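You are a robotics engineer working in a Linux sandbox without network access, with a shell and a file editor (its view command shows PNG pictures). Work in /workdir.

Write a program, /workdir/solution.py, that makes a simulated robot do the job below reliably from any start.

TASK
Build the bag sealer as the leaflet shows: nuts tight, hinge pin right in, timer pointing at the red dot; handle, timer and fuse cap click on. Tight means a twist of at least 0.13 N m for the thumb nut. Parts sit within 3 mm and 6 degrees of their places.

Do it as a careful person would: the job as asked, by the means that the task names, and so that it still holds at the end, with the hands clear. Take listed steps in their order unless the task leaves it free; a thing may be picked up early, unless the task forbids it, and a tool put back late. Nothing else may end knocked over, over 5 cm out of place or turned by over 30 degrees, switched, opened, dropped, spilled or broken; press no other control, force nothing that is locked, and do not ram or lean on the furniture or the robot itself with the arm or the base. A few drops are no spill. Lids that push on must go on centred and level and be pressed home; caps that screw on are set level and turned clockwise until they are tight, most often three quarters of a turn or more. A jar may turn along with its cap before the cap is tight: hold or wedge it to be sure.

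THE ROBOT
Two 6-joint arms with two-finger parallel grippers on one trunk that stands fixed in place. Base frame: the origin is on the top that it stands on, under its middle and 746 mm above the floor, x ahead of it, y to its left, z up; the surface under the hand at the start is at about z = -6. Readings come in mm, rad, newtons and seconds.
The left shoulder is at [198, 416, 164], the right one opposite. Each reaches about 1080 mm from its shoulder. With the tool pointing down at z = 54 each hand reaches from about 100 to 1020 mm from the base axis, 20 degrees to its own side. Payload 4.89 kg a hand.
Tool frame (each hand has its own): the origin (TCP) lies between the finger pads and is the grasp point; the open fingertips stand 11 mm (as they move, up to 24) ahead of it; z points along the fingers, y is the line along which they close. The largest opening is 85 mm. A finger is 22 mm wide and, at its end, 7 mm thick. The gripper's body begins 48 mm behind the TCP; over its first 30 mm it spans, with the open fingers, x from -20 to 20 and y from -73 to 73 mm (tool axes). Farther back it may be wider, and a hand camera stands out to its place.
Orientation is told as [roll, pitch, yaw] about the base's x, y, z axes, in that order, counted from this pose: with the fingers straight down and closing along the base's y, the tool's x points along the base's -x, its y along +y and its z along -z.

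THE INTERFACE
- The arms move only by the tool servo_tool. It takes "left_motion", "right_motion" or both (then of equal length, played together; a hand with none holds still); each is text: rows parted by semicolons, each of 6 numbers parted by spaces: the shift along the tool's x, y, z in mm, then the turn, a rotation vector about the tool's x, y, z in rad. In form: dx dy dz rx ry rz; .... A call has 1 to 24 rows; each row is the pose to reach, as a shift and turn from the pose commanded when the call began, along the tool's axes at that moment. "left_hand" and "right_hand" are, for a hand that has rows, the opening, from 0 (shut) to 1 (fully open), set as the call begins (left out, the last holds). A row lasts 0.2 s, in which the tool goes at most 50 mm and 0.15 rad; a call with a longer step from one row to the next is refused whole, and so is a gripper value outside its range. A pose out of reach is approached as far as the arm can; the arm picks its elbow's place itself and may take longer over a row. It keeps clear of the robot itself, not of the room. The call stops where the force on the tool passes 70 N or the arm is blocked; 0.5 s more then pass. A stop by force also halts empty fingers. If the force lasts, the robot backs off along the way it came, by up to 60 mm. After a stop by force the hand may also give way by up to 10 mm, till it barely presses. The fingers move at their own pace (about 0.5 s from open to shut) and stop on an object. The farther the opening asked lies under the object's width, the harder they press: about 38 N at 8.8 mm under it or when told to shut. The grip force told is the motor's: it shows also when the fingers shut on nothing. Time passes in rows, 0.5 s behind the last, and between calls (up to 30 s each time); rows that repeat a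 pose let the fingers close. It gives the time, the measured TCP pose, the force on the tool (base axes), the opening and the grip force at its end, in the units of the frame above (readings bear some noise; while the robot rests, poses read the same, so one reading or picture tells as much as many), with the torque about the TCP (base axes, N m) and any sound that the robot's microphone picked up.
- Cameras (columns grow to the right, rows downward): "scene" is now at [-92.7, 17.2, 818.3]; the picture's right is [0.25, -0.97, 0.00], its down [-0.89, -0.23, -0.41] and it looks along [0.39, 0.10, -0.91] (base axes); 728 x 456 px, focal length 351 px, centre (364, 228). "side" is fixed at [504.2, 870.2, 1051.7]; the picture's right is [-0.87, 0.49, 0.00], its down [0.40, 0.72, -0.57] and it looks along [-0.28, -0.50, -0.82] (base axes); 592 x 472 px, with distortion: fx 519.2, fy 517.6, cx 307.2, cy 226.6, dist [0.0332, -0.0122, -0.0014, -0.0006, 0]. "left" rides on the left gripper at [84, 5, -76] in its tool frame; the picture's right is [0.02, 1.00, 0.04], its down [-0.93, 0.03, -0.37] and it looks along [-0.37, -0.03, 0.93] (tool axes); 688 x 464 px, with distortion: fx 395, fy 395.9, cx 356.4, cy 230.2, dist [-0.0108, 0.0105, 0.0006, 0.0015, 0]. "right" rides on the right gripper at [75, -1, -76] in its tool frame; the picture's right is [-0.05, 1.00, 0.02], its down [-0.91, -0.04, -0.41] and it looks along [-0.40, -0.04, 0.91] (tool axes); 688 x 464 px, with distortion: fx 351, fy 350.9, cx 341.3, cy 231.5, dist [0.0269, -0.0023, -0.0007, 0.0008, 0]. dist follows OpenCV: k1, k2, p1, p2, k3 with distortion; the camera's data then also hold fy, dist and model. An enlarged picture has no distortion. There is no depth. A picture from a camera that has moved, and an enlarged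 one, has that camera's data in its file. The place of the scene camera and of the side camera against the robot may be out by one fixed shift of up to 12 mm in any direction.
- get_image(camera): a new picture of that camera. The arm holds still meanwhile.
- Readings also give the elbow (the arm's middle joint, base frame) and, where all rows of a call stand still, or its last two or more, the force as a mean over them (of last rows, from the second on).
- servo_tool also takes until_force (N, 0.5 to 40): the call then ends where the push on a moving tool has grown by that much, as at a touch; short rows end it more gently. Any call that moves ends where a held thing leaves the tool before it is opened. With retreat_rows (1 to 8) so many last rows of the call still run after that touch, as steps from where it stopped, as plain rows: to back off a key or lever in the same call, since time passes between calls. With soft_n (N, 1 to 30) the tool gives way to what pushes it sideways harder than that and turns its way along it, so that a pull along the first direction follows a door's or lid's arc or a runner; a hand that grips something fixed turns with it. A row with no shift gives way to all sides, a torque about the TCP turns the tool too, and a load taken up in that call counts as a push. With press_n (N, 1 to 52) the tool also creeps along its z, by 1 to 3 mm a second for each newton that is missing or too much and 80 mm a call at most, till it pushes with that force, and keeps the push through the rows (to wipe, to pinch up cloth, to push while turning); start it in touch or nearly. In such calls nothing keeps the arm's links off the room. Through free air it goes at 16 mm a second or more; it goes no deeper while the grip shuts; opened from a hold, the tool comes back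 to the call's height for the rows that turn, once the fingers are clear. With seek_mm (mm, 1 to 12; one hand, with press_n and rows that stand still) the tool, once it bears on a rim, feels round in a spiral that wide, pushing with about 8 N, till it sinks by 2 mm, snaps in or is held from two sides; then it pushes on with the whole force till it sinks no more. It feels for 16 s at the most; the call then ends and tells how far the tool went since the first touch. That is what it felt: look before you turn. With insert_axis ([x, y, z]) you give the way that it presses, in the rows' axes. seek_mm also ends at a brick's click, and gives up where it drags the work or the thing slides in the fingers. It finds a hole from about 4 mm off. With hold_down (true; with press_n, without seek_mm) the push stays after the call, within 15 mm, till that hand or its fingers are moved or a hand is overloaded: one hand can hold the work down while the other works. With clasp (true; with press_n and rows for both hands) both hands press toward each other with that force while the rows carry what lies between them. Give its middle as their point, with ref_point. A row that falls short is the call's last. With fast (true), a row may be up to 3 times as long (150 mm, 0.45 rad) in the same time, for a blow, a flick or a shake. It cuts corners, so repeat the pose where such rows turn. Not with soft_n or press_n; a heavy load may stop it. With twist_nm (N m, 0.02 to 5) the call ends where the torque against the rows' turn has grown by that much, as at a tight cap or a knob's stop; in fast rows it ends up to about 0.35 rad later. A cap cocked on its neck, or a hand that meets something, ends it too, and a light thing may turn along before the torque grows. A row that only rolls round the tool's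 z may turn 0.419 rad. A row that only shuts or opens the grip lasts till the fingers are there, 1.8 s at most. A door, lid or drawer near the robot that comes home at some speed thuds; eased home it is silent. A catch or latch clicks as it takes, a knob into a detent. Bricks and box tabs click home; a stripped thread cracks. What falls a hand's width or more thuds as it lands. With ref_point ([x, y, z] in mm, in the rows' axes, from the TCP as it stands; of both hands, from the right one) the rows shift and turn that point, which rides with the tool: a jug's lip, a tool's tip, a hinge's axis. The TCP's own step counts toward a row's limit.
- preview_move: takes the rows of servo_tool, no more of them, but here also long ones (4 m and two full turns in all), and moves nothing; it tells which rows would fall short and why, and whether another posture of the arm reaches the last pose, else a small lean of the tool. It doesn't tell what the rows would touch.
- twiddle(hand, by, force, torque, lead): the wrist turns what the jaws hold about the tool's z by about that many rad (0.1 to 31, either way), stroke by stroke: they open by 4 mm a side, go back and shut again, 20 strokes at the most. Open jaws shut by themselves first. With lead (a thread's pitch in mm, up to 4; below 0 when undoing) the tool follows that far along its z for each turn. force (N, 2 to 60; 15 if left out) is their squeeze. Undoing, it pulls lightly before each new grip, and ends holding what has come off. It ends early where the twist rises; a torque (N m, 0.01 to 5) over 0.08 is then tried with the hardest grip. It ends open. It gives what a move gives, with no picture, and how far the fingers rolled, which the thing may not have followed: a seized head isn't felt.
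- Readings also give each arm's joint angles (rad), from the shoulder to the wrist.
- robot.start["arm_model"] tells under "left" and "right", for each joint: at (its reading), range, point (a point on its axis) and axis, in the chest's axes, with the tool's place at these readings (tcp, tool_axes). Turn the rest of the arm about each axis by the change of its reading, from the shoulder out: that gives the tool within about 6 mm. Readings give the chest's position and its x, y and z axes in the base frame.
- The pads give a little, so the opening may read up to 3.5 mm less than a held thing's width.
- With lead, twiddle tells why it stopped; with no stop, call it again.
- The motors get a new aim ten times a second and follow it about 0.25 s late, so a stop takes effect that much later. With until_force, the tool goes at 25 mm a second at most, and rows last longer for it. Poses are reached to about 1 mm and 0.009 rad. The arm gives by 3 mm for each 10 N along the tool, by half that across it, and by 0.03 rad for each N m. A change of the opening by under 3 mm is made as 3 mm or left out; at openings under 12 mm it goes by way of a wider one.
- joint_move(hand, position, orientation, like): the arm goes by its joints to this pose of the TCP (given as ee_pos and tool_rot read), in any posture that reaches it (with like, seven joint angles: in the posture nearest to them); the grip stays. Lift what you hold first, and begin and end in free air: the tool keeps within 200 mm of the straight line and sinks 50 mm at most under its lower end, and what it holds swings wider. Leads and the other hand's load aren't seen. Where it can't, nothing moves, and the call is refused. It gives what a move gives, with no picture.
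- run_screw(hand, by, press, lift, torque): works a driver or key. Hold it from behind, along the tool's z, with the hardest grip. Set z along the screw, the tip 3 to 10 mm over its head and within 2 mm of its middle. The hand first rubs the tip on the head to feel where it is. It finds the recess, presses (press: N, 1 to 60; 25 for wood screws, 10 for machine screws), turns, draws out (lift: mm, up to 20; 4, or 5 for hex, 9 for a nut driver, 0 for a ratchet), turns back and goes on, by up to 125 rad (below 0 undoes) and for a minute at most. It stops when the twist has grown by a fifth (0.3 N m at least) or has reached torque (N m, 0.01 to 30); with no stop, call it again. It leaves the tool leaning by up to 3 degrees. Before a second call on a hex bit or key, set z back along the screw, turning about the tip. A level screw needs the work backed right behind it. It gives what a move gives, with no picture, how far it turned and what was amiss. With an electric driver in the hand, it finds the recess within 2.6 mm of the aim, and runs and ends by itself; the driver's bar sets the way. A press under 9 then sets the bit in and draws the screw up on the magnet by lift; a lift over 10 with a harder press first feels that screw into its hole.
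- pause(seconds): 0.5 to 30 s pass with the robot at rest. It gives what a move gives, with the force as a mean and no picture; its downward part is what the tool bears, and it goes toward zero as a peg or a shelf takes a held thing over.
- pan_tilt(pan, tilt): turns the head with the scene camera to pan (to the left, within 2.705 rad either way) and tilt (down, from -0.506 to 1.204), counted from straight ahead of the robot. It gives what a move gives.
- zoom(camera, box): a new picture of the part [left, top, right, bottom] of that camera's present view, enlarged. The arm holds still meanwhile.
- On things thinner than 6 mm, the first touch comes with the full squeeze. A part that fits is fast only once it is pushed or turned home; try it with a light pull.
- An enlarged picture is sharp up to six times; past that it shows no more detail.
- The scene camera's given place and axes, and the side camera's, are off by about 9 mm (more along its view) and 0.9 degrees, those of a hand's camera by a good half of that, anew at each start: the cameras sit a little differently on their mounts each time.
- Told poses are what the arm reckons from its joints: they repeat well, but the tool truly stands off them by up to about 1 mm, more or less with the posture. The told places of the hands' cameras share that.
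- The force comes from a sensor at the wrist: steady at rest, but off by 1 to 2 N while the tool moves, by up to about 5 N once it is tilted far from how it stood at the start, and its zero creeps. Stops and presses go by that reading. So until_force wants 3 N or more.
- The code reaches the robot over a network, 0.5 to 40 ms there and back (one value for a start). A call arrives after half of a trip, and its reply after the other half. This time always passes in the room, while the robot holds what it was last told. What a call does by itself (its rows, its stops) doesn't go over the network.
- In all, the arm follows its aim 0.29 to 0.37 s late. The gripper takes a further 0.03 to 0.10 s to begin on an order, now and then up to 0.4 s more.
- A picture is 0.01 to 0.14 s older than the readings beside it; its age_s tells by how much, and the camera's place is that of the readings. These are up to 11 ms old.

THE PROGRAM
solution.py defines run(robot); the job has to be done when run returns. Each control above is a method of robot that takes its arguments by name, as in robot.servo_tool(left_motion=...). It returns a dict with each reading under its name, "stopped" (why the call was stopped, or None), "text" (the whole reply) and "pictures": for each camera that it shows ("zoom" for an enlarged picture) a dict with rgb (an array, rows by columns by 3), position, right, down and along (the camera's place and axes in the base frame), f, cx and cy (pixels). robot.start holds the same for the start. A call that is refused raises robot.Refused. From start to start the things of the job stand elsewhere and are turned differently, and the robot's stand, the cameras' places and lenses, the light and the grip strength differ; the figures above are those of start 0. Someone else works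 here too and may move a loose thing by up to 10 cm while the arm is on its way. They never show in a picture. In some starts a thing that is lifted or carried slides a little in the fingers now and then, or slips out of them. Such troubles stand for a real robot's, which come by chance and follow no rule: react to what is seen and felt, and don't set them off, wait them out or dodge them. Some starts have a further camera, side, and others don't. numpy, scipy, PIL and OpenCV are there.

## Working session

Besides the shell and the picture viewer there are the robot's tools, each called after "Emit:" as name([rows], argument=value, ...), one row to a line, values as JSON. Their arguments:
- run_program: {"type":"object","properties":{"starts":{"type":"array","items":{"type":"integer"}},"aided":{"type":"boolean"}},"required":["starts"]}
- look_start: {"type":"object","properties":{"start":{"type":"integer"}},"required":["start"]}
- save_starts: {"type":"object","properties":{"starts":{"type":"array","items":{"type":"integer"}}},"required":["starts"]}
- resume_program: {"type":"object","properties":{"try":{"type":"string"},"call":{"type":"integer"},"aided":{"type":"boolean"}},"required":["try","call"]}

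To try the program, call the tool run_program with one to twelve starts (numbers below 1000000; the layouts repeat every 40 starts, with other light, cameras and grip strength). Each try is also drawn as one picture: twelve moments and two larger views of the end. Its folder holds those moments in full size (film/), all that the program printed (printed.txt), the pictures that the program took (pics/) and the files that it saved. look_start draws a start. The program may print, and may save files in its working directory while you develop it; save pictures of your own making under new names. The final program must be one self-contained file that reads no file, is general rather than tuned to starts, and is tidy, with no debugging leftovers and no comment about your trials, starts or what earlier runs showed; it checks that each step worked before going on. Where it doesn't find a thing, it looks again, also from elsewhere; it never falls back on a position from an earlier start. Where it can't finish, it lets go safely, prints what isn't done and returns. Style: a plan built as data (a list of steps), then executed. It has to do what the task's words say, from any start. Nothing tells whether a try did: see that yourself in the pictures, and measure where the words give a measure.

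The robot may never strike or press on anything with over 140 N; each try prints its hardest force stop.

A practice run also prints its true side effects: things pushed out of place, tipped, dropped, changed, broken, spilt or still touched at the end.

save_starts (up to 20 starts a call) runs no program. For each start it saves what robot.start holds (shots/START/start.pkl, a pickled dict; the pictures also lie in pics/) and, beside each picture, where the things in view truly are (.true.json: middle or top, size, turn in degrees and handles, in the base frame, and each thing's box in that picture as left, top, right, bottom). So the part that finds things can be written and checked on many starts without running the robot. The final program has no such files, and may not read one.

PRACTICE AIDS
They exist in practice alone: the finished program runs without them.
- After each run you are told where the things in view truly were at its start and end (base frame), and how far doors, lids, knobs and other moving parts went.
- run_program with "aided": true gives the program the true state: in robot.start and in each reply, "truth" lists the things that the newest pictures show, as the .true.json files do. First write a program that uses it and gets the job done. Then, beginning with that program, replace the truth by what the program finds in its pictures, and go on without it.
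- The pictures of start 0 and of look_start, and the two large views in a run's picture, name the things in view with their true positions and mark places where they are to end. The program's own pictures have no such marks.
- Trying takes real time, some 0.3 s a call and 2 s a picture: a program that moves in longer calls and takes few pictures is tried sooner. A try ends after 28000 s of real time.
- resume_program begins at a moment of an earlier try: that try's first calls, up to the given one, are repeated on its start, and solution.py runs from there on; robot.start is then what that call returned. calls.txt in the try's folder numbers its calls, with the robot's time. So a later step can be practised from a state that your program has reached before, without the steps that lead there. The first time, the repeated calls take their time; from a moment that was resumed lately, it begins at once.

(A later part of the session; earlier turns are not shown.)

```bash
cd /workdir && cat src/g_bench.py src/i_measure.py
```

```text
# ---------------------------------------------------------------- how the parts can be held

@dataclass(eq=False)
class Grasp:
    pose: np.ndarray        # of the tool, in the part's frame
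    width: float
    cost: float


@dataclass(eq=False)
class Kind:
    name: str
    shape: Shape
    grasps: list
    twins: list             # the turns of its own frame that leave it the same
    foci: np.ndarray        # the places where it meets the body, to be looked at closely
    round: bool
    squeeze: float          # how far under its width the fingers are told to go

    @property
    def spins(self):
        return len(self.twins) >= len(SPINS)


SPINS = [turn(angle * EZ) for angle in np.arange(24) * PI / 12]


def grasps_at(tips, back, across, width, cost):
    """The two grasps, with the camera on either side, whose fingers end at tips and close along across."""
    place = np.asarray(tips, float) + tip_depth(width) * back
    return [Grasp(frame(place, side * np.cross(across, back), -back), width, cost) for side in (1, -1)]


SLANTS = [(0, 0), (0.3, 22), (-0.3, 22), (0.55, 30), (-0.55, 30)]      # of the fingers along a long part, with their costs


def long_grasps(k, middle, width, depths, up=EZ, across=EY, places=(0, -14, 14, -28, 28), aside=0):
    """Grasps from above, near the middle of a long part; depths are (height of the fingertips, cost)."""
    return [grasp for x, (depth, cost), (slant, extra) in itertools.product(places, depths, SLANTS) if not slant or abs(x) != 14
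            for grasp in grasps_at((k * middle + x) * EX + k * aside * across + (depth + 9 * abs(slant)) * up,
                                   np.cos(slant) * up + np.sin(slant) * EX, across, k * width, cost + extra + abs(x) / 3)]


def side_grasps(k, middle, half_width, height):
    """Grasps of a long part that lies on its side."""
    return [grasp for side in (-1, 1)
            for grasp in long_grasps(k, middle, height, [(2 - k * half_width, -9)], side * EY, EZ, (-28, 28), height / 2)]


def round_grasps(k, radius, low, high, centre, usual=0):
    """Grasps of a round part by its band from low to high, from all slopes, with the fingertips more or less beyond its axis."""
    radius, band, grasps = k * radius, k * np.linspace(low, high, 60), []
    for degrees in range(0, 181, 15):
        sin, cos = np.sin(np.radians(degrees)), np.cos(np.radians(degrees))
        within = min(radius - 1.3 - 11 * abs(cos), 5)
        reaches = [(within, 0)] + [(4, 1.5)] * int(within < 2) if 20 < degrees < 160 else [(0, 0), (-6, 2.5), (6, 2.5)]
        for (beyond, extra), z in itertools.product(reaches, np.arange(-7.5, band[-1] + 12, 1.5)):
            depth, aside = beyond * sin + (band - z) * cos, beyond * cos - (band - z) * sin
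            held = band[(depth > 0) & (np.abs(aside) < 10.5)]
            if len(held) and np.ptp(held) > 3.8 and depth.max() < 24:
                cost = (extra + 0.1 * abs(degrees - usual) + max(min(np.ptp(band), 11) - np.ptp(held), 0)
                        + 0.1 * abs(held.mean() - k * centre) + 0.1 * abs(depth.max() - 15))
                grasps += grasps_at((-beyond, 0, z), np.array([sin, 0, cos]), EY, 2 * radius, cost)
    return grasps


def catalogue(k):
    """The kinds of parts, for a set of k times the usual size."""
    same, either_way = [np.eye(4)], [np.eye(4), turn(PI * EZ)]

    def any_face(twins, height):
        return twins + [shift(z=k * height) @ turn(PI * EX) @ twin for twin in twins]

    eyelets = [grasp for x in (-110, 110) for grasp in grasps_at((k * x, 0, 1.2), EZ, EY, k * 13.7, 30)]
    rows = [
        ("insulating bar", long_grasps(k, 0, 13.6, [(3, 0), (8, 9)]) + side_grasps(k, 0, 6.8, 11.7),
         any_face(either_way, 12), (-85, 85)),
        ("heating strip", long_grasps(k, 0, 5.6, [(-2.8, 0)]) + eyelets, either_way, (-110, 110)),
        ("non-stick cover", long_grasps(k, 0, 21, [(2, 0)]), either_way, (-70, 70)),
        ("clamp strip", long_grasps(k, 0, 13.8, [(0, 0), (1.3, 2)]) + side_grasps(k, 0, 6.9, 6),
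         any_face(either_way, 6), (-75, 75)),
        ("pressure arm", long_grasps(k, -3, 19.8, [(12, 0)]) + side_grasps(k, -3, 9.9, 31.8), same, (-115, 120)),
        ("thumb nut", round_grasps(k, 8.75, 0.5, 11.5, 6), any_face(SPINS, 12), (0,)),
        ("ceramic fuse", round_grasps(k, 3.05, 0.5, 31.5, 16), any_face(SPINS, 32), (0,)),
        ("timer knob", round_grasps(k, 12.9, 0.5, 16, 8), same, (0,)),
        ("fuse cap", round_grasps(k, 10.35, 0.5, 22, 13), SPINS, (0,)),
        ("hinge pin", round_grasps(k, 7, 38.5, 51, 36, usual=90), SPINS, (0,)),
        ("arm handle", round_grasps(k, 17.95, 17, 26.6, 19), SPINS, (0,)),
    ]
    kinds = {}
    for name, grasps, twins, foci in rows:
        shape = SHAPES[name].scaled(k)
        kinds[name] = Kind(name, shape, grasps, twins, np.array([(k * x, 0, shape.middle[2]) for x in foci]),
                           len(foci) == 1, 2.5 if shape.limp else 9.0)
    return kinds


@lru_cache(maxsize=None)
def hand_points(gap):
    """Points all over the fingers and the gripper's body, in the tool's frame."""
    points = [(x, y, -48) for x in (-20, 20) for y in np.linspace(-1, 1, 9) * (gap / 5 + 56)]
    for box in finger_boxes(gap):
        step = 3.7 if box[0, 1] < 15 else 10
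        xs, ys = (np.linspace(low, high, int((high - low) / step) + 2) for low, high in box[:2])
        points += [(x, y, box[2, 1] - z) for x in xs for y in ys for z in (0, 5, 12, 24)
                   if z == 0 or x in box[0] or y in box[1]]
    return np.array(points + [(x, y, -55) for x in (65, 90, 115) for y in (-28, 0, 28)], float)


def clearance(points, things, enough=5.0):
    """How near the points come to the things (shape, pose)."""
    least = enough
    for shape, pose in things:
        local = apply(inverse(pose), points)
        near = (np.abs(local - shape.middle) < np.ptp(shape.corners, axis=0) / 2 + enough).all(1)
        if near.any():
            least = min(least, shape.distance(local[near]).min())
    return least


# ---------------------------------------------------------------- what is where

@dataclass(eq=False)
class Part:
    kind: Kind
    local: np.ndarray       # its pose on what carries it
    carrier: str = "table"  # "table" while it lies loose, a hand, or "body" once it is fitted
    sag: float = 0.0
    hand: str = None        # the hand that works on it on the body
    tries: int = 0          # how often it was to be seated in the present grip
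    shunned: list = field(default_factory=list)     # tool poses in which the fingers have been at it before


class Bench:
    """The body and the parts, as last seen."""

    def __init__(self, rig, body, scale):
        self.rig, self.body, self.scale, self.height = rig, body, scale, body[2, 3]
        self.shape, self.rough_shape = BODY.scaled(scale), ROUGH_BODY.scaled(scale)
        self.kinds, self.parts = catalogue(scale), []
        self.lost = {}          # by kind, where a part went missing
        self.boards = []        # balls round the places where parts were first found
        self.ledges = []        # the boards' edges, where they were seen beside small parts
        self.refresh()

    def on_body(self, points):
        return apply(self.body, self.scale * np.asarray(points, float))

    def base(self, step):
        return next(part for part in self.parts if part.kind.name == step.on)

    def seat(self, step):
        base = self.pose(self.base(step)) if step.on else self.body
        return level(place_of(base), yaw_of(base)) @ resized(step.seat, self.scale)

    def carrier_pose(self, carrier):
        return self.rig.pose(carrier) if carrier in HANDS else self.body if carrier == "body" else np.eye(4)

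    def pose(self, part):
        return self.carrier_pose(part.carrier) @ part.local

    def put(self, part, pose, carrier=None):
        part.carrier = carrier or part.carrier
        part.local = inverse(self.carrier_pose(part.carrier)) @ pose
        if part not in self.parts:
            self.parts.append(part)
        self.refresh()

    def forget(self, part):
        self.lost[part.kind.name] = place_of(self.pose(part))
        self.parts = [other for other in self.parts if other is not part]
        self.refresh()

    def missing(self, name):
        return sum(step.name == name for step in PLAN) - sum(part.kind.name == name for part in self.parts)

    def held(self, hand):
        return next((part for part in self.parts if part.carrier == hand), None)

    def things(self, but=None):
        """The body and all known parts, as (shape, pose)."""
        return [(self.shape, self.body)] + [(part.kind.shape, self.pose(part)) for part in self.parts if part is not but]

    def refresh(self):
        """Tell the arms what they carry and what stands in their way."""
        body = [(x, y, 35, 48) for x in range(-120, 121, 40) for y in (-30, 30)] + [(125, 20, 85, 30)]
        clutter = [np.c_[self.on_body(np.array(body)[:, :3]), np.array(body)[:, 3]]]
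        self.rig.loads = {hand: NO_BALLS for hand in HANDS}
        for part in self.parts:
            balls = part.kind.shape.balls()
            if part.carrier in HANDS:
                self.rig.loads[part.carrier] = np.c_[apply(part.local, balls[:, :3]), balls[:, 3]]
            else:
                clutter.append(np.c_[apply(self.pose(part), balls[:, :3]), balls[:, 3]])
        self.rig.clutter = np.vstack(clutter)
# ---------------------------------------------------------------- measuring a part

def resting(kind, pose):
    """The pose swung to the nearest in which the part lies square to the table."""
    up = pose[2, :3]
    faces = [EZ, -EZ] + ([unit(up * (1, 1, 0))] if kind.round else [EY, -EY])
    return swung(pose, apply(pose, kind.shape.middle), pose[:3, :3] @ max(faces, key=lambda face: face @ up), EZ)


def fit_part(kind, pose, views, blinds, reaches=(4, 2, 1, 0.5), sag=0.0):
    """Fit a part's model to the views. A lean too slight to show on so small a part is taken out."""
    slack, spacing = np.array([4, 4, 4, 0.15, 0.15, 0 if kind.round else 0.15]), 1.0 if kind.round else 1.5
    fit = fit_edges(kind.shape, pose, views, slack, reaches, spacing, blinds, pose[:3, :3], sag)
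    size = np.ptp(kind.shape.corners, axis=0)
    levers = np.maximum(np.roll(size, 1), np.roll(size, 2)) / 2
    leans = turn_of(inverse(fit.pose) @ resting(kind, fit.pose))
    slight = (levers < 23) & (np.abs(leans) * levers < 1.1)
    if kind.round:
        slight &= np.abs(fit.pose[2, :3]) < 0.5
    pose = fit.pose @ turned_about(np.eye(4), kind.shape.middle, leans * slight)
    slack[3:] *= ~slight
    return fit_edges(kind.shape, pose, views, slack, (0.8, 0.4, 0.35), spacing, blinds, pose[:3, :3], fit.sag)


def backing(kind, fit, views, blinds):
    """How well the views from one place bear a fit out by themselves."""
    return fit_edges(kind.shape, fit.pose, views, (0.7, 0.7, 0.7, 0.005, 0.005, 0.005), (1, 0.5, 0.35), 1.2, blinds, sag=fit.sag).score


def close_ups(bench, hand, kind, pose, border=6.0):
    """Enlarged pictures of the part: all of it, and the ends of a long one."""
    rig = bench.rig
    views = [rig.look(hand, apply(pose, kind.shape.corners), border)]
    if not kind.round:
        foci = apply(pose, kind.foci)
        views += [rig.look(hand, focus, border + 14 + kind.shape.corners[:, 1].max())
                  for focus in foci[rig.frames(hand, rig.pose(hand), foci)]]
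    return views


def with_pointer(kind, pose, views):
    """The knob's pose, turned so that its x axis runs along its red pointer."""
    radius, _, top = kind.shape.corners.max(0)
    cells = plan_grid((-radius, radius), (-radius, radius), 0.2, 1.02 * top)
    cells = cells[norm(cells[..., :2]) < 0.88 * radius]
    points, spread, side = apply(pose, cells), np.zeros((2, 2)), np.zeros(2)
    for view in views:
        colours = np.log(sample(view.tones(1), view.project(points)) + 8)
        redness = colours[:, 0] - colours[:, 1]
        red = cells[(redness > np.median(redness) + 0.45) & view.sees(points, [(kind.shape, pose)]), :2]
        if len(red) > 150:
            spread, side = spread + len(red) * np.cov(red.T), side + red.sum(0)
    way = np.linalg.eigh(spread)[1][:, 1]
    way *= way @ side
    return pose @ turn(np.arctan2(way[1], way[0]) * EZ) if side.any() else pose


def mouth_shows(kind, pose, view, blinds):
    """Above 0 if the view shows the lower end as the open one, below 0 if as the closed one.

    The open end of the cap is dark inside; that of the knob bears no pointer.
    """
    facing = unit(place_of(pose) - view.eye) @ pose[:3, 2]
    rims = np.array([apply(pose, circle(0, EZ, share * kind.shape.corners[:, 0].max(), 60)[0]) for share in (0.61, 0.87)])
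    seen = view.sees(rims, blinds).all(0)
    if facing < 0.1 or seen.mean() < 0.4:
        return 0.0
    inner, outer = np.log(sample(view.tones(1), view.project(rims[:, seen])) + 8)
    if kind.name == "fuse cap":
        return facing * np.clip(np.median((outer - inner).mean(1)) - 0.33, -0.2, 0.2)
    redness = inner[:, 0] - inner[:, 1]
    return facing * (-1 if redness.max() > np.median(redness) + 0.45 else 0.5 * seen.all())


def oriented(kind, pose, views, blinds):
    """The pose, put right in what edges do not tell: which end of the cap or the knob is open, and where the knob points."""
    if kind.name in ("fuse cap", "timer knob"):
        ends = pose, pose @ turned_about(np.eye(4), kind.shape.middle, PI * EX)
        pose = max(ends, key=lambda end: sum(mouth_shows(kind, end, view, blinds) for view in views))
    return with_pointer(kind, pose, views) if kind.name == "timer knob" else pose
```

```bash
cd /workdir && cat src/i_search.py; cat dev/dbg.py; cat dev/mk.sh; cat dev/x_full.py 2>/dev/null || cat x_full.py
```

```text
# ---------------------------------------------------------------- searching for loose parts

GREY, WHITE, DARK, BLUE, RED, YELLOW, EDGY, SPECK = range(8)
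CELL = 2.0
SEARCHED = ((-TABLE_DEPTH + 10, -20), (-TABLE_WIDTH / 2 + 10, TABLE_WIDTH / 2 - 10))
SUPPORTS = (0, 8, 16)       # the table, a board on it, the rails on a board
SURVEY = [(x, y) for y, xs in ((-170, (-560, -385, -210)), (-380, (-210, -385, -560)),
                               (170, (-560, -385, -210)), (380, (-210, -385, -560))) for x in xs]
OUTSKIRTS = [(x, y) for y, xs in ((0, (-600, -380)), (-270, (-300, -480, -690)), (-540, (-650, -400, -150)),
                                  (270, (-300, -480, -690)), (540, (-650, -400, -150))) for x in xs]


def ground_of(view, height):
    """Where the ray of every fourth pixel meets this height."""
    return view.on_level(plan_grid((1.5, view.size[1]), (1.5, view.size[0]), 4, 0)[..., 1::-1], height)


@lru_cache(maxsize=len(OUTSKIRTS))
def tints(view):
    """How much each pixel has of each tint, from 0 to 255, mostly against the wood around it."""
    def ramp(value, low, high):
        return np.clip((value - low) / (high - low), 0, 1)

    def around(image, low, high):
        return low + cv2.medianBlur(np.uint8(255 * ramp(image, low, high)), 81) * np.float32((high - low) / 255)

    colours, softer = (np.log(cv2.GaussianBlur(np.float32(view.rgb), (0, 0), blur) + 8) for blur in (0.7, 1.4))
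    light, red, yellow = colours.mean(2), colours[..., 0] - colours[..., 1], colours[..., 1] - colours[..., 2]
    warm, lighter = red + yellow, light - around(light, 2, 6)
    wood, smooth = around(warm, 0.33, 2), cv2.GaussianBlur(warm, (0, 0), 1.0)
    grey = ramp(wood - warm, 0.06 + 0.08 * wood, 0.14 + 0.25 * wood) * ramp(warm, -0.3, -0.15)
    rim = np.sort([np.roll(smooth, step, (0, 1)) for step in np.rint(hoop(8)).astype(int)], 0)[2]
    slope = np.sqrt(sum(norm(change) ** 2 for change in np.gradient(softer, axis=(0, 1))))
    shares = [grey, grey * ramp(lighter, 0, 0.3), grey * ramp(lighter, 0.3, -0.1), ramp(warm, 0.15, -0.2),
              ramp(red - around(red, -0.5, 1.5), 0.2, 0.4), ramp(yellow - red - around(yellow - red, -0.5, 1.5), 0.1, 0.4),
              ramp(slope - np.median(slope), 0.012, 0.04), ramp(rim - smooth, 0.05, 0.25) * ramp(warm, -0.3, -0.15)]
    return [np.uint8(255 * share + 0.5) for share in shares]


def spots(xs, ys):
    return np.array(list(itertools.product(np.ravel(xs), np.ravel(ys))), float)


def hoop(*radii):
    return np.vstack([circle(0, EZ, radius, 10)[0][:, :2] for radius in radii])


def oblong_look(tint, half_length, beside):
    stretches = np.linspace(-half_length + 5, half_length - 5, 18).reshape(3, 6)
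    return ([(tint, True, spots(xs, 0)) for xs in stretches] + [(tint, False, spots(stretches[:, ::2], (-beside, beside))),
            (tint, False, spots((-half_length - 7, half_length + 7), (0, beside)))])


def blob_look(tint, within, beyond):
    return [(tint, True, hoop(within / 2)), (tint, True, hoop(within)), (tint, False, hoop(beyond))]


ALONG = np.linspace(-85, 85, 8)
BAR_LOOK = oblong_look(WHITE, 93, 14)
COVER_LOOK = ([(EDGY, True, spots(ALONG, y)) for y in (-31.7, (-10, 10), 31.7)]
              + [(EDGY, True, spots(x, (-26, -18, 0, 18, 26))) for x in (-94, 94)]
              + [(EDGY, True, spots((-69, -65, 65, 69), (-24, 24))), (EDGY, False, spots(ALONG[2:6], (-23, 0, 23))),
                 (GREY, False, spots(ALONG[2:6], (-25, -12, 0, 12, 25)))])
STRIP_LOOK = oblong_look(GREY, 98, 8)[:4] + [(YELLOW, True, hoop(4.5) + (x, 0)) for x in (-105.5, 105.5)]
PIN_LOOK = [(YELLOW, True, hoop(4) + (18, 0)), (GREY, True, spots(np.arange(-22, 8, 4), 0)),
            (YELLOW, False, hoop(14) + (18, 0)), (GREY, False, spots((-36, -42, -48), 0))]
# How the kinds look from above, the plainest first: at what height, in which turns, and where tints are there or wanting.
LOOKS = {
    "pressure arm": [(25, range(0, 180, 3), oblong_look(BLUE, 134, 28))],
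    "clamp strip": [(7, range(0, 180, 3), BAR_LOOK)],
    "insulating bar": [(11, range(0, 180, 3), BAR_LOOK)],
    "heating strip": [(1, np.arange(0, 180, 1.5), STRIP_LOOK)],
    "non-stick cover": [(3, range(0, 180, 2), COVER_LOOK)],
    "fuse cap": [(15, [0], blob_look(RED, 7, 22))],
    "arm handle": [(25, [0], blob_look(DARK, 13, 27))],
    "timer knob": [(15, [0], blob_look(WHITE, 9.5, 21))],
    "hinge pin": [(7, range(0, 360, 15), PIN_LOOK)],
    "thumb nut": [(7, [0], blob_look(DARK, 6.5, 15))],
    "ceramic fuse": [(31, [0], blob_look(SPECK, 1.6, 7)), (3, range(0, 180, 15), oblong_look(SPECK, 16, 8))],
}


class Chart:
    """The tints of several pictures, laid together on a plan of the table or the body's top, without what is known."""

    def __init__(self, bench, views, on_body=False):
        self.table, self.size, self.masks, self.plans = bench.rig.table, bench.scale / USUAL_SCALE, {}, {}
        self.supports = (DECK * bench.scale + 4,) if on_body else SUPPORTS
        self.grid = plan_grid(*SEARCHED, CELL, 0)
        body, *known = bench.things()
        known += [(LEAFLET_STAND, bench.rig.leaflet @ shift(-12, side * 14)) for side in (-1, 1)]
        for view in views:
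            points = ground_of(view, bench.height)
            seen = view.sees(points, known) & (view.sees(points, [body]) != on_body)
            self.masks[view] = cv2.resize(np.float32(ndimage.binary_erosion(seen)), tuple(view.size))

    def plan(self, tint, height):
        """The mean of the pictures' tint, for things at this height."""
        if (tint, height) not in self.plans:
            total = np.zeros((*self.grid.shape[:2], 2), np.float32)
            for view, mask in self.masks.items():
                pixels = view.size * spots((0.3, 0.7), (0.3, 0.7))
                local = apply(inverse(self.table), view.on_level(pixels, self.table[2, 3] + height))
                warp = cv2.getPerspectiveTransform(np.float32(pixels), np.float32((local - self.grid[0, 0])[:, 1::-1] / CELL))
                total += cv2.warpPerspective(np.dstack([mask * tints(view)[tint] / 255, mask]), warp, self.grid.shape[1::-1])
            self.plans[tint, height] = total[..., 0] / (total[..., 1] + 0.05)
        return self.plans[tint, height]

    def matches(self, height, yaw, look):
        """The cells in which the plan has this look, and how clearly."""
        cells, product = None, 1.0
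        for tint, wanted, points in look:
            plan, steps = self.plan(tint, height), np.rint(self.size * points @ turn(yaw * EZ)[:2, :2].T / CELL).astype(int)
            if cells is None:
                cells = np.argwhere(sum(np.roll(plan, -step, (0, 1)) for step in steps) > 0.3 * len(steps))
            share = plan[tuple(np.clip(cells[:, None] + steps, 0, np.array(plan.shape) - 1).T)].mean(0)
            product = product * (0.04 + 0.96 * (share if wanted else (1 - share) ** 2))
            cells, product = cells[product > 0.45 ** len(look)], product[product > 0.45 ** len(look)]
        return cells, product ** (1 / len(look))

    def hints(self, name):
        """Where parts of this kind may lie, the likeliest first: level poses on their support."""
        found = [np.zeros((0, 5))]
        for (height, degrees, look), support in itertools.product(LOOKS[name], self.supports):
            for yaw in np.radians(degrees):
                cells, scores = self.matches(support + height, yaw, look)
                found.append(np.c_[scores, self.grid[tuple(cells.T)] + support * EZ, np.full(len(cells), yaw)])
        found = np.vstack(found)
        while len(found):
            score, *place, yaw = found[found[:, 0].argmax()]
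            away = found[:, 1:4] - place
            reach = max(SHAPES[name].radius * 0.7, 12)
            found = found[(np.abs(away @ heading(yaw)) > reach) | (np.abs(away @ heading(yaw + PI / 2)) > 12)]
            yield score, self.table @ level(place, yaw)


def look_down(bench, point, distance=330):
    """Bring a free hand's camera over the point, or as near as it gets; tells which."""
    rig, options = bench.rig, []
    inward = unit(apply(rig.table, (-TABLE_DEPTH / 2, 0, 0)) - point) * (1, 1, 0)
    for hand, short, pitch, yaw in itertools.product(HANDS, (0, 60, 120), (0.35, 0.0, -0.3), np.arange(12) * PI / 6):
        pose = rig.aimed(hand, point + short * inward, distance, yaw, pitch)
        joints = joints_for(hand, pose)
        if joints is not None and bench.held(hand) is None:
            effort = np.abs(joints - rig.joints(hand)).max() + 12 * max(joints[0] - 0.55, 0) + short / 30
            options.append((effort - 3 * pitch + 0.7 * abs(np.sin(yaw - yaw_of(rig.table))), hand, pose))
    for _, hand, pose in sorted(options, key=lambda option: option[0]):
        if rig.frames(hand, pose, [point]).all() and rig.ease(hand, [pose]) > 15 and rig.route(hand, pose)[0] >= 0:
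            rig.travel(hand, pose, FULL_GAP, then=[raised(pose, -0.3 * distance)], settle=1)
            return hand
    raise Trouble("no hand's camera gets over the place")


def look_again(bench, hand, point, way):
    """Swing the hand round the point, along this level way if it can, for a view from another side; tells whether it did."""
    rig = bench.rig
    way = way * np.sign(way @ (point - place_of(rig.pose(hand) @ rig.mount(hand))) + 1e-6)
    poses = [turned_about(rig.pose(hand), point, angle * axis)
             for axis in (np.cross(way, EZ), way) for angle in (0.55, -0.55, 0.35, -0.35)]
    for pose in sorted(poses, key=lambda pose: lean(pose) > 0.8):
        if in_sight(place_of(pose @ rig.mount(hand)), point[None], bench.things()[:1]).all() and rig.ease(hand, [pose]) > 15 and (
                rig.route(hand, pose)[0] >= 0 and ball_gap(rig.sweep(hand, [pose]), rig.clutter) > 10):
            rig.travel(hand, pose, settle=1)
            return True
    return False


def rests(kind, hint, leaning=False):
    """The poses in which a part may lie at the hint's place: flat, or leaning on something."""
    if kind.round and leaning:
        turns = [spin @ turn(slope * EY) for spin in SPINS[::4] for slope in (0.5, 1.1, PI - 0.5)]
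    elif kind.round:
        turns = [np.eye(4), turn(PI * EX)] + [spin @ turn(PI / 2 * EY) for spin in SPINS[::2]]
    else:
        rolls = {round(grasp.pose[1, 2]) for grasp in kind.grasps}
        turns = [turn(yaw * EZ) @ turn(slope * EY) @ turn(roll * PI / 2 * EX) for roll in rolls
                 for yaw in (0, PI)[:1 + (len(kind.twins) == 1)] for slope in ((-0.06, 0.06) if leaning else (0,))]
    poses = [turned @ shift(*-kind.shape.middle) for turned in turns]
    return [hint @ raised(pose, -apply(pose, kind.shape.corners)[:, 2].min()) for pose in poses]


def recognise(bench, kinds, hint, views):
    """The kind and the fit that best explain what the views show at the hint's place."""
    blinds, found = bench.things(), []
    for leaning in (False, True):
        for kind in kinds:
            play = 0.2 if leaning and kind.round else 0.03
            rough = [fit_edges(kind.shape, pose, views, (6, 6, 6, play, play, 0.2), (7, 5, 3, 2, 1), 2, blinds)
                     for pose in rests(kind, hint, leaning)]
            found += [(kind, fit_part(kind, fit.pose, views, blinds, (2, 1, 0.5), fit.sag)) for fit in sorted(rough, key=merit)[-4:]]
        kind, fit = max(found, key=lambda rival: merit(rival[1]))
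        flips = [fit.pose @ turned_about(np.eye(4), kind.shape.middle, PI * axis) for axis in np.eye(3)]
        found += [(kind, fit_part(kind, pose, views, blinds)) for pose in flips if kind.name == "pressure arm"]
        kind, fit = max(found, key=lambda rival: merit(rival[1]) * (1 + 0.02 * rival[1].pose[2, 2]))
        if fit.score > 0.66:
            break
    log("  rivals", [(k.name[:4], round(float(f.pose[2, 2]), 1), round(float(f.score), 2), f.count) for k, f in sorted(found, key=lambda f: -merit(f[1]))[:5]])  # DEV
    fit.pose = oriented(kind, max((fit.pose @ twin for twin in kind.twins), key=lambda pose: pose[2, 2]), views, blinds)
    return kind, fit


LEDGE = Shape().box((0, 10), (-8, 8), (-8, 0))


def ledges_near(bench, part, views):
    """The stretches of a board's edge that all views show beside a small part on the table: as (shape, pose)."""
    middle, ledges = (*apply(bench.pose(part), part.kind.shape.middle)[:2], bench.height + SUPPORTS[1]), []
    points, cells = middle + plan_grid((-42, 42), (-42, 42), 0.5, 0), plan_grid((4, 32), (-21, 21), 0.5, 0)
    yaws, rises = np.arange(120) * PI / 60, np.inf
    for view in views:
        seen = ndimage.binary_erosion(view.sees(points, bench.things()), iterations=3)[..., None]
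        changes = seen * np.float32(np.gradient(np.log(sample(view.tones(2), view.project(points)) + 8), axis=(0, 1)))
        across = [sample(np.tensordot(np.float32(heading(yaw)[:2]), changes, 1), 2 * apply(turn(yaw * EZ), cells)[..., 1::-1] + 84)
                  for yaw in yaws]
        rises = np.minimum(rises, norm(np.median(np.reshape(across, (len(yaws), len(cells), 3, -1, 3)), 3)))
    rises += np.minimum(rises, np.median(rises, 2, keepdims=True))
    rises *= rises > 0.19
    while rises.any():
        index, row = np.unravel_index(rises.sum(2).argmax(), rises.shape[:2])
        log("  ledge", np.degrees(yaws[index]), cells[row, 0, 0], rises[index, row])  # DEV
        ledges += [(LEDGE, level(middle, yaws[index]) @ shift(cells[row, 0, 0], y))
                   for y, rise in zip((-14, 0, 14), rises[index, row]) if rise]
        rises[np.abs(wrap(yaws - yaws[index])) < 0.6] = 0
    return ledges


def examine(bench, name, hint):
    """Look closely from two sides at a place where a part of this kind may lie, and note the part if it is there."""
    kinds = [bench.kinds[other] for other in LOOKS if LOOKS[other][0][2] is LOOKS[name][0][2]]
    pose = rests(bench.kinds[name], hint)[0]
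    point = apply(pose, bench.kinds[name].shape.middle)
    hand = look_down(bench, point, 240 if kinds[0].round else 300)
    views = [bench.rig.look(hand, apply(pose, bench.kinds[name].shape.corners), 22)]
    kind, fit = recognise(bench, kinds, hint, views)
    if fit.score < 0.4:
        log("EXAMINED", name, "->", kind.name, fit.score, fit.weakest, fit.count, "aside")  # DEV
        return
    needed = 0.47 if look_again(bench, hand, point, unit((fit.pose[:3, 2] + 0.2 * fit.pose[:3, 1]) * (1, 1, 0))) else 0.65
    latest = close_ups(bench, hand, kind, fit.pose, 20 if kind.round else 14)
    kind, fit = recognise(bench, kinds, hint, views + latest)
    corners = apply(fit.pose, kind.shape.corners)
    aside, low = norm((apply(fit.pose, kind.shape.middle) - point)[:2]), corners[:, 2].min()
    shown = all(backing(kind, fit, some, bench.things()) > needed and some[0].sees(corners, bench.things()).mean() > 0.25
                for some in (views, latest))
    log("EXAMINED", name, "->", kind.name, fit.score, fit.weakest, fit.count, "aside", aside, "low", low - bench.height, "up", fit.pose[2, :3], "sag", fit.sag, "shown", shown, needed, [round(float(backing(kind, fit, some, bench.things())), 2) for some in (views, latest)])  # DEV
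    if shown and fit.score > 0.43 and aside < 14 and bench.height - 3.5 < low < hint[2, 3] + 22 and bench.missing(kind.name):
        part = Part(kind, fit.pose, sag=fit.sag)
        bench.put(part, fit.pose)
        if kind.round and low < bench.height + 4.5:
            bench.ledges += ledges_near(bench, part, views)


def take_stock(bench, views, on_body):
    """Examine what these pictures show of the parts that are missing."""
    for name in filter(bench.missing, LOOKS):
        for score, hint in itertools.islice(Chart(bench, views, on_body).hints(name), bench.missing(name) + 3):
            log("hint", name, score, place_of(hint))  # DEV
            if score > 0.52 and bench.missing(name) and clearance(apply(hint, [(0, 0, 5)]), bench.things()[1:]) > 0:
                with suppress(Trouble):
                    examine(bench, name, hint)


def search(bench, names):
    """Look for the missing parts of these kinds: where they got lost, then over the boards, then all over the table."""
    rig = bench.rig
    rounds = [[(*bench.lost[name][:2] + aside, bench.height) for aside in hoop(60)[1::3]] for name in names if name in bench.lost]
    rounds += [apply(rig.table, [(x, y, 0) for x, y in stations]) for stations in (SURVEY, OUTSKIRTS)]
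    for points in rounds:
        views = []
        for point in points:
            with suppress(Trouble):
                views.append(rig.look(look_down(bench, np.array(point))))
        for on_body in (False, True):
            take_stock(bench, views, on_body)
            if not any(map(bench.missing, names)):
                return

# ---- DEV ONLY
import pickle as _pickle, time as _time, builtins as _bi
_META=[]; _RIG=[None]; TAG=['']; _N=[0]; _LOG=open('log.txt','w'); _T0=_time.time()
np.set_printoptions(precision=2,suppress=True,linewidth=170)
def log(*a):
    _bi.print(*[(round(float(x),3) if isinstance(x,(float,np.floating)) else x) for x in a],file=_LOG); _LOG.flush()
def print(*a):
    _bi.print(*a); log('PRINT',*a)
_call0=Rig.call
def _call(self,control,**a):
    _RIG[0]=self
    try: r=_call0(self,control,**a)
    except Exception as e:
        log('   REFUSED',control,str(e)[:200]); raise
    _N[0]+=1
    if r.get('truth'): self.truth=r['truth']
    if control in('get_image','zoom'):
        h=a['camera']
        _META.append(dict(tag=TAG[0],cam=h,call=_N[0],now={k:v for k,v in self.now.items() if k not in('pictures','text','arm_model','truth')},truth=r.get('truth'),error=self.lenses[h].error.copy() if h in self.lenses else None,base=getattr(self.lenses.get(h),'base',np.eye(4)).copy()))
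        log(f"   pic {len(_META)-1} {h} {a.get('box','')}")
    else:
        hs=[h for h in HANDS if h+'_motion' in a or a.get('hand')==h]
        extra=[l for l in r['text'].split('\n') if not l.startswith(('left_','right_','time_s','chest','head','stops so far')) and 'joints allow' not in l]
        log(f"   #{_N[0]} t={r.get('time_s')} {control[:5]}",*[f"{k.split('_')[-1] if 'hand' in k else k}={round(v*(85 if k.endswith('_hand') else 1),2) if isinstance(v,float) else v}" for k,v in a.items() if 'motion' not in k],*[f"{h[0]} n={a.get(h+'_motion','').count(';')+1} p={r[h+'_ee_pos']} r={r[h+'_tool_rot']} F={r[h+'_contact_force']} T={r[h+'_ft_torque']} gap={r[h+'_finger_gap']}/{r[h+'_grip_force']}".replace(', ',',') for h in hs],' | '.join(extra))
    return r
Rig.call=_call
def _dump(**k):
    import resource; log('real time',_time.time()-_T0,'cpu',_time.process_time(),'MB',resource.getrusage(0).ru_maxrss/1e3)
    _pickle.dump(dict(meta=_META,**k),open('meta.pkl','wb'))
#!/bin/bash
# usage: mk.sh tailfile   (dev build)
cd /workdir; (for f in src/[a-y]_*.py; do cat $f; echo; echo; done; cat dev/dbg.py; for f in "$@"; do cat dev/$f; done) > solution.py; python3 -m py_compile solution.py
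_G={}; _B=[]
_co=carry_out
def carry_out(bench,step):
    TAG[0]=step.name; log('=======',PLAN.index(step),step.name,'t',bench.rig.now['time_s'],'call',_N[0],'real',round(_time.time()-_T0))
    _snap(bench,PLAN.index(step))
    return _co(bench,step)
def _snap(bench,i):
    r=bench.rig
    _G.setdefault('snaps',{})[i]=dict(call=_N[0],body=bench.body.copy(),height=bench.height,scale=bench.scale,boards=bench.boards,lost=dict(bench.lost),parts=[(p.kind.name,p.local.copy(),p.carrier,p.sag) for p in bench.parts],
        lenses={h:dict(vars(l)) for h,l in r.lenses.items()},mounts=r.mounts,aims=dict(r.aims),table=r.table,leaflet=r.leaflet,now={k:v for k,v in r.now.items() if k not in('pictures','arm_model','truth')})
    _pickle.dump(dict(meta=_META,**_G),open('meta.pkl','wb'))
_run=run
def run(robot):
    try: _run(robot)
    except Exception:
        import traceback; print(traceback.format_exc()[-900:])
    finally: _dump(truth=robot.start.get('truth'),**_G)
```

```bash
cd /workdir/runs && grep -n "each other" 015_start219/log.txt | head -3; n=$(grep -n "each other" 015_start219/log.txt | head -1 | cut -d: -f1); sed -n "$((n-14)),$((n+30))p" 015_start219/log.txt | cut -c1-220
```

```text
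868:PRINT thumb nut: the arms are in each other's way
877:PRINT thumb nut: the arms are in each other's way
886:PRINT thumb nut: the arms are in each other's way
   #579 t=905.4 servo l n=2 p=[361.3,-20.5,97.0] r=[0.0,1.051,-1.274] F=[0.1,1.4,0.2] T=[-0.04,0.04,0.08] gap=17.6/35.2 
   #580 t=906.5 servo l n=2 p=[361.5,-20.5,96.9] r=[0.0,1.051,-1.274] F=[0.0,1.7,0.0] T=[-0.04,0.05,0.07] gap=17.6/35.4 
   #581 t=908.3 servo until_force=5 l n=7 p=[361.7,-20.8,89.1] r=[0.0,1.051,-1.274] F=[-0.6,1.6,0.9] T=[-0.09,0.01,-0.01] gap=17.6/34.7 stopped in row 6 (left hand): the force on the tool changed by as much as was asked;
SET IN thumb nut short 1.422 height 5.806
   #582 t=909.8 servo hand=25.0 l n=3 p=[361.7,-20.8,89.1] r=[0.0,1.051,-1.274] F=[-0.3,1.7,0.4] T=[-0.09,0.03,0.04] gap=25.6/0.0 
   #583 t=911.1 servo l n=3 p=[370.2,-49.6,106.6] r=[0.0,1.051,-1.276] F=[-0.6,1.8,0.2] T=[-0.05,0.02,-0.01] gap=25.6/0.0 
   pic 286 right [290, 191, 405, 269]
   pic 287 right [249, 85, 551, 289]
  body right 0.62 1544 [ 0.06  0.06 -0.11  0.02 -0.01  0.05]
   pic 288 left [264, 252, 436, 369]
   pic 289 left [122, 82, 688, 464]
  body left 0.693 1023 [-0.2  -0.3  -0.12  0.    0.   -0.  ]
  part 0.719 0.652 502 [-0.22  0.16  0.78 -0.01  0.    0.  ] 0.0
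  misfit [-0.04 -0.22  5.23] [0. 0. 0.]
PRINT thumb nut: the arms are in each other's way
   pic 290 right [290, 191, 405, 268]
   pic 291 right [249, 86, 551, 289]
  body right 0.615 1518 [ 0.24  0.4  -0.12  0.02 -0.01  0.06]
   pic 292 left [264, 253, 435, 368]
   pic 293 left [122, 82, 688, 464]
  body left 0.69 1016 [-0.03  0.02 -0.11  0.    0.   -0.  ]
  part 0.72 0.645 502 [ 0.11 -0.03 -0.15 -0.01 -0.    0.01] 0.0
  misfit [-0.07 -0.14  5.4 ] [0. 0. 0.]
PRINT thumb nut: the arms are in each other's way
   pic 294 right [290, 191, 405, 268]
   pic 295 right [249, 86, 551, 289]
  body right 0.623 1515 [ 0.29  0.38 -0.11  0.02 -0.01  0.06]
   pic 296 left [264, 252, 435, 368]
   pic 297 left [122, 82, 688, 464]
  body left 0.688 1017 [-0.01  0.   -0.12  0.    0.   -0.  ]
  part 0.714 0.644 502 [-0.04 -0.01  0.05 -0.01 -0.    0.01] 0.0
  misfit [-0.05 -0.14  5.34] [0. 0. 0.]
PRINT thumb nut: the arms are in each other's way
   pic 298 right [290, 191, 404, 268]
   pic 299 right [249, 86, 551, 289]
  body right 0.622 1543 [ 0.28  0.33 -0.15  0.02 -0.01  0.05]
   pic 300 left [264, 252, 435, 368]
   pic 301 left [122, 82, 688, 464]
  body left 0.69 1016 [-0.01 -0.01 -0.1   0.    0.   -0.  ]
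  part 0.715 0.651 502 [-0.02 -0.03  0.01 -0.01  0.    0.01] 0.0
  misfit [-0.03 -0.12  5.33] [-0. -0.  0.]
PRINT thumb nut: the arms are in each other's way
   pic 302 right [290, 191, 404, 268]
   pic 303 right [249, 86, 551, 289]
  body right 0.625 1543 [ 0.31  0.34 -0.13  0.02 -0.01  0.05]
```

```bash
cd /workdir/runs && grep -n "meet the robot" 015_start*/log.txt | cut -c1-420 | head -30; cat ../dev/sv.py
```

```text
015_start210/log.txt:836:   #565 t=1102.2 servo hand=26.0 r n=1 p=[96.8,300.9,55.1] r=[0.0,-0.263,2.154] F=[-0.8,-0.4,1.2] T=[0.03,-0.14,-0.01] gap=25.9/0.0 right hand out of reach, approached as far as the arm can: row 1 (row 1: the arm would meet the robot's body; short by 12.0 mm and 0.0 rad)
015_start212/log.txt:808:   #545 t=963.0 servo until_force=9 r n=5 p=[111.0,310.9,46.4] r=[0.002,-0.26,2.164] F=[1.5,-1.4,0.1] T=[0.21,0.18,-0.01] gap=16.1/40.7 right hand out of reach, approached as far as the arm can: row 4 (row 4: the arm would meet the robot's body; short by 5.0 mm and 0.0 rad)
015_start217/log.txt:976:   #657 t=1062.3 servo until_force=9 r n=5 p=[163.0,372.5,43.8] r=[-0.005,-0.522,2.785] F=[-1.7,-1.0,-0.5] T=[0.2,-0.12,-0.12] gap=16.0/33.2 right hand out of reach, approached as far as the arm can: row 2 (row 2: the arm would meet the robot's body; short by 7.0 mm and 0.0 rad)
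015_start217/log.txt:1047:   #705 t=1168.0 servo until_force=9 r n=5 p=[163.1,371.6,43.1] r=[-0.002,-0.522,2.705] F=[-1.7,-0.7,-0.9] T=[0.18,-0.1,-0.1] gap=16.3/32.7 right hand out of reach, approached as far as the arm can: row 2 (row 2: the arm would meet the robot's body; short by 7.0 mm and 0.0 rad)
015_start217/log.txt:1080:   #732 t=1224.9 servo until_force=9 r n=5 p=[166.3,367.4,39.1] r=[-0.004,0.784,-0.522] F=[-1.8,-0.3,-1.5] T=[0.17,0.0,-0.1] gap=16.3/32.8 right hand out of reach, approached as far as the arm can: row 2 (row 2: the arm would meet the robot's body; short by 9.0 mm and 0.0 rad)
015_start217/log.txt:1114:   #760 t=1296.7 servo until_force=9 r n=5 p=[169.2,364.8,36.4] r=[0.002,1.047,-0.522] F=[-3.0,-0.7,-1.8] T=[0.24,0.03,-0.21] gap=16.3/32.7 right hand out of reach, approached as far as the arm can: row 2 (row 2: the arm would meet the robot's body; short by 9.0 mm and 0.0 rad)
015_start217/log.txt:1135:   #775 t=1346.9 servo hand=25.0 r n=2 p=[168.6,357.3,70.1] r=[-0.001,-0.26,2.271] F=[-1.3,-0.9,0.3] T=[0.11,-0.17,-0.05] gap=25.1/0.0 right hand out of reach, approached as far as the arm can: row 2 (row 2: the arm would meet the robot's body; short by 26.0 mm and 0.0 rad)
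015_start217/log.txt:1146:   #783 t=1375.6 servo hand=25.0 r n=2 p=[169.1,354.3,76.0] r=[-0.002,-0.265,2.218] F=[-1.3,-0.6,0.2] T=[0.08,-0.17,-0.05] gap=25.1/0.1 right hand out of reach, approached as far as the arm can: row 1 (row 1: the arm would meet the robot's body; short by 10.0 mm and 0.0 rad)
015_start217/log.txt:1155:   #789 t=1398.1 servo hand=25.0 r n=2 p=[167.3,360.8,53.7] r=[0.002,-0.261,2.383] F=[-1.4,-0.2,0.8] T=[0.02,-0.19,-0.04] gap=25.1/0.0 right hand out of reach, approached as far as the arm can: row 2 (row 2: the arm would meet the robot's body; short by 8.0 mm and 0.0 rad)
015_start217/log.txt:1168:   #799 t=1435.4 servo hand=25.0 r n=2 p=[174.2,372.9,59.2] r=[0.002,-0.262,3.128] F=[-1.4,-0.4,-0.3] T=[0.08,-0.15,-0.02] gap=25.1/0.0 right hand out of reach, approached as far as the arm can: row 2 (row 2: the arm would meet the robot's body; short by 14.0 mm and 0.0 rad)
015_start217/log.txt:1182:   #810 t=1471.6 servo hand=25.0 r n=2 p=[168.6,357.2,67.6] r=[-0.003,-0.26,2.293] F=[-2.1,-1.1,-0.1] T=[0.16,-0.26,-0.08] gap=25.1/0.0 right hand out of reach, approached as far as the arm can: row 2 (row 2: the arm would meet the robot's body; short by 23.0 mm and 0.0 rad)
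exec(open('/workdir/dev/env.py').read()); exec(open('/workdir/dev/fake.py').read())
log=lambda *a:None
RUNS=['010_start24','010_start7']+[f'011_start{s}' for s in (3,5,6,7,11,14,17,28)]+sorted(os.path.basename(d) for d in glob.glob('/workdir/runs/012_*'))
def survey(run,tag='survey'):
    m=loadrun(run); s=int(run.split('start')[1]); r=Fake(s%40); rig=Rig.__new__(Rig); rig.robot=r; rig.now=r.now; rig.lenses=m['lenses']; rig.table=m['table']; rig.leaflet=m['leaflet']; rig.mounts={}; rig.dice=np.random.default_rng(0)
    for x in m['meta']:
        if x['cam'] in HANDS and x['cam'] not in rig.mounts: rig.mounts[x['cam']]=inverse(inverse(x['base'])@x['tool'])@told_pose(loadpic(x['file']))
    bench=Bench(rig,m['body'],m['scale']); V=[]
    for x in m['meta']:
        if x['tag']==tag and x['cam'] in HANDS:
            rig.now=x['now']; h=x['cam']
            V.append(View(loadpic(x['file']),rig.lenses[h],[(finger_shape(rig.gap(k),0.8),rig.pose(k)) for k in HANDS],np.vstack([rig.bulk(OTHER[h]),rig.balls(h)[:TRUNK_BALLS]]))); V[-1].meta=x
    return m,bench,V
def true_pose(bench,t):
    n=t['name']; k=bench.kinds[n]; H={'timer knob':18,'fuse cap':24}.get(n)
    return level(t['centre'],np.radians(t['yaw']))@shift(z=-(H*bench.scale/2 if H else k.shape.middle[2]))
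```

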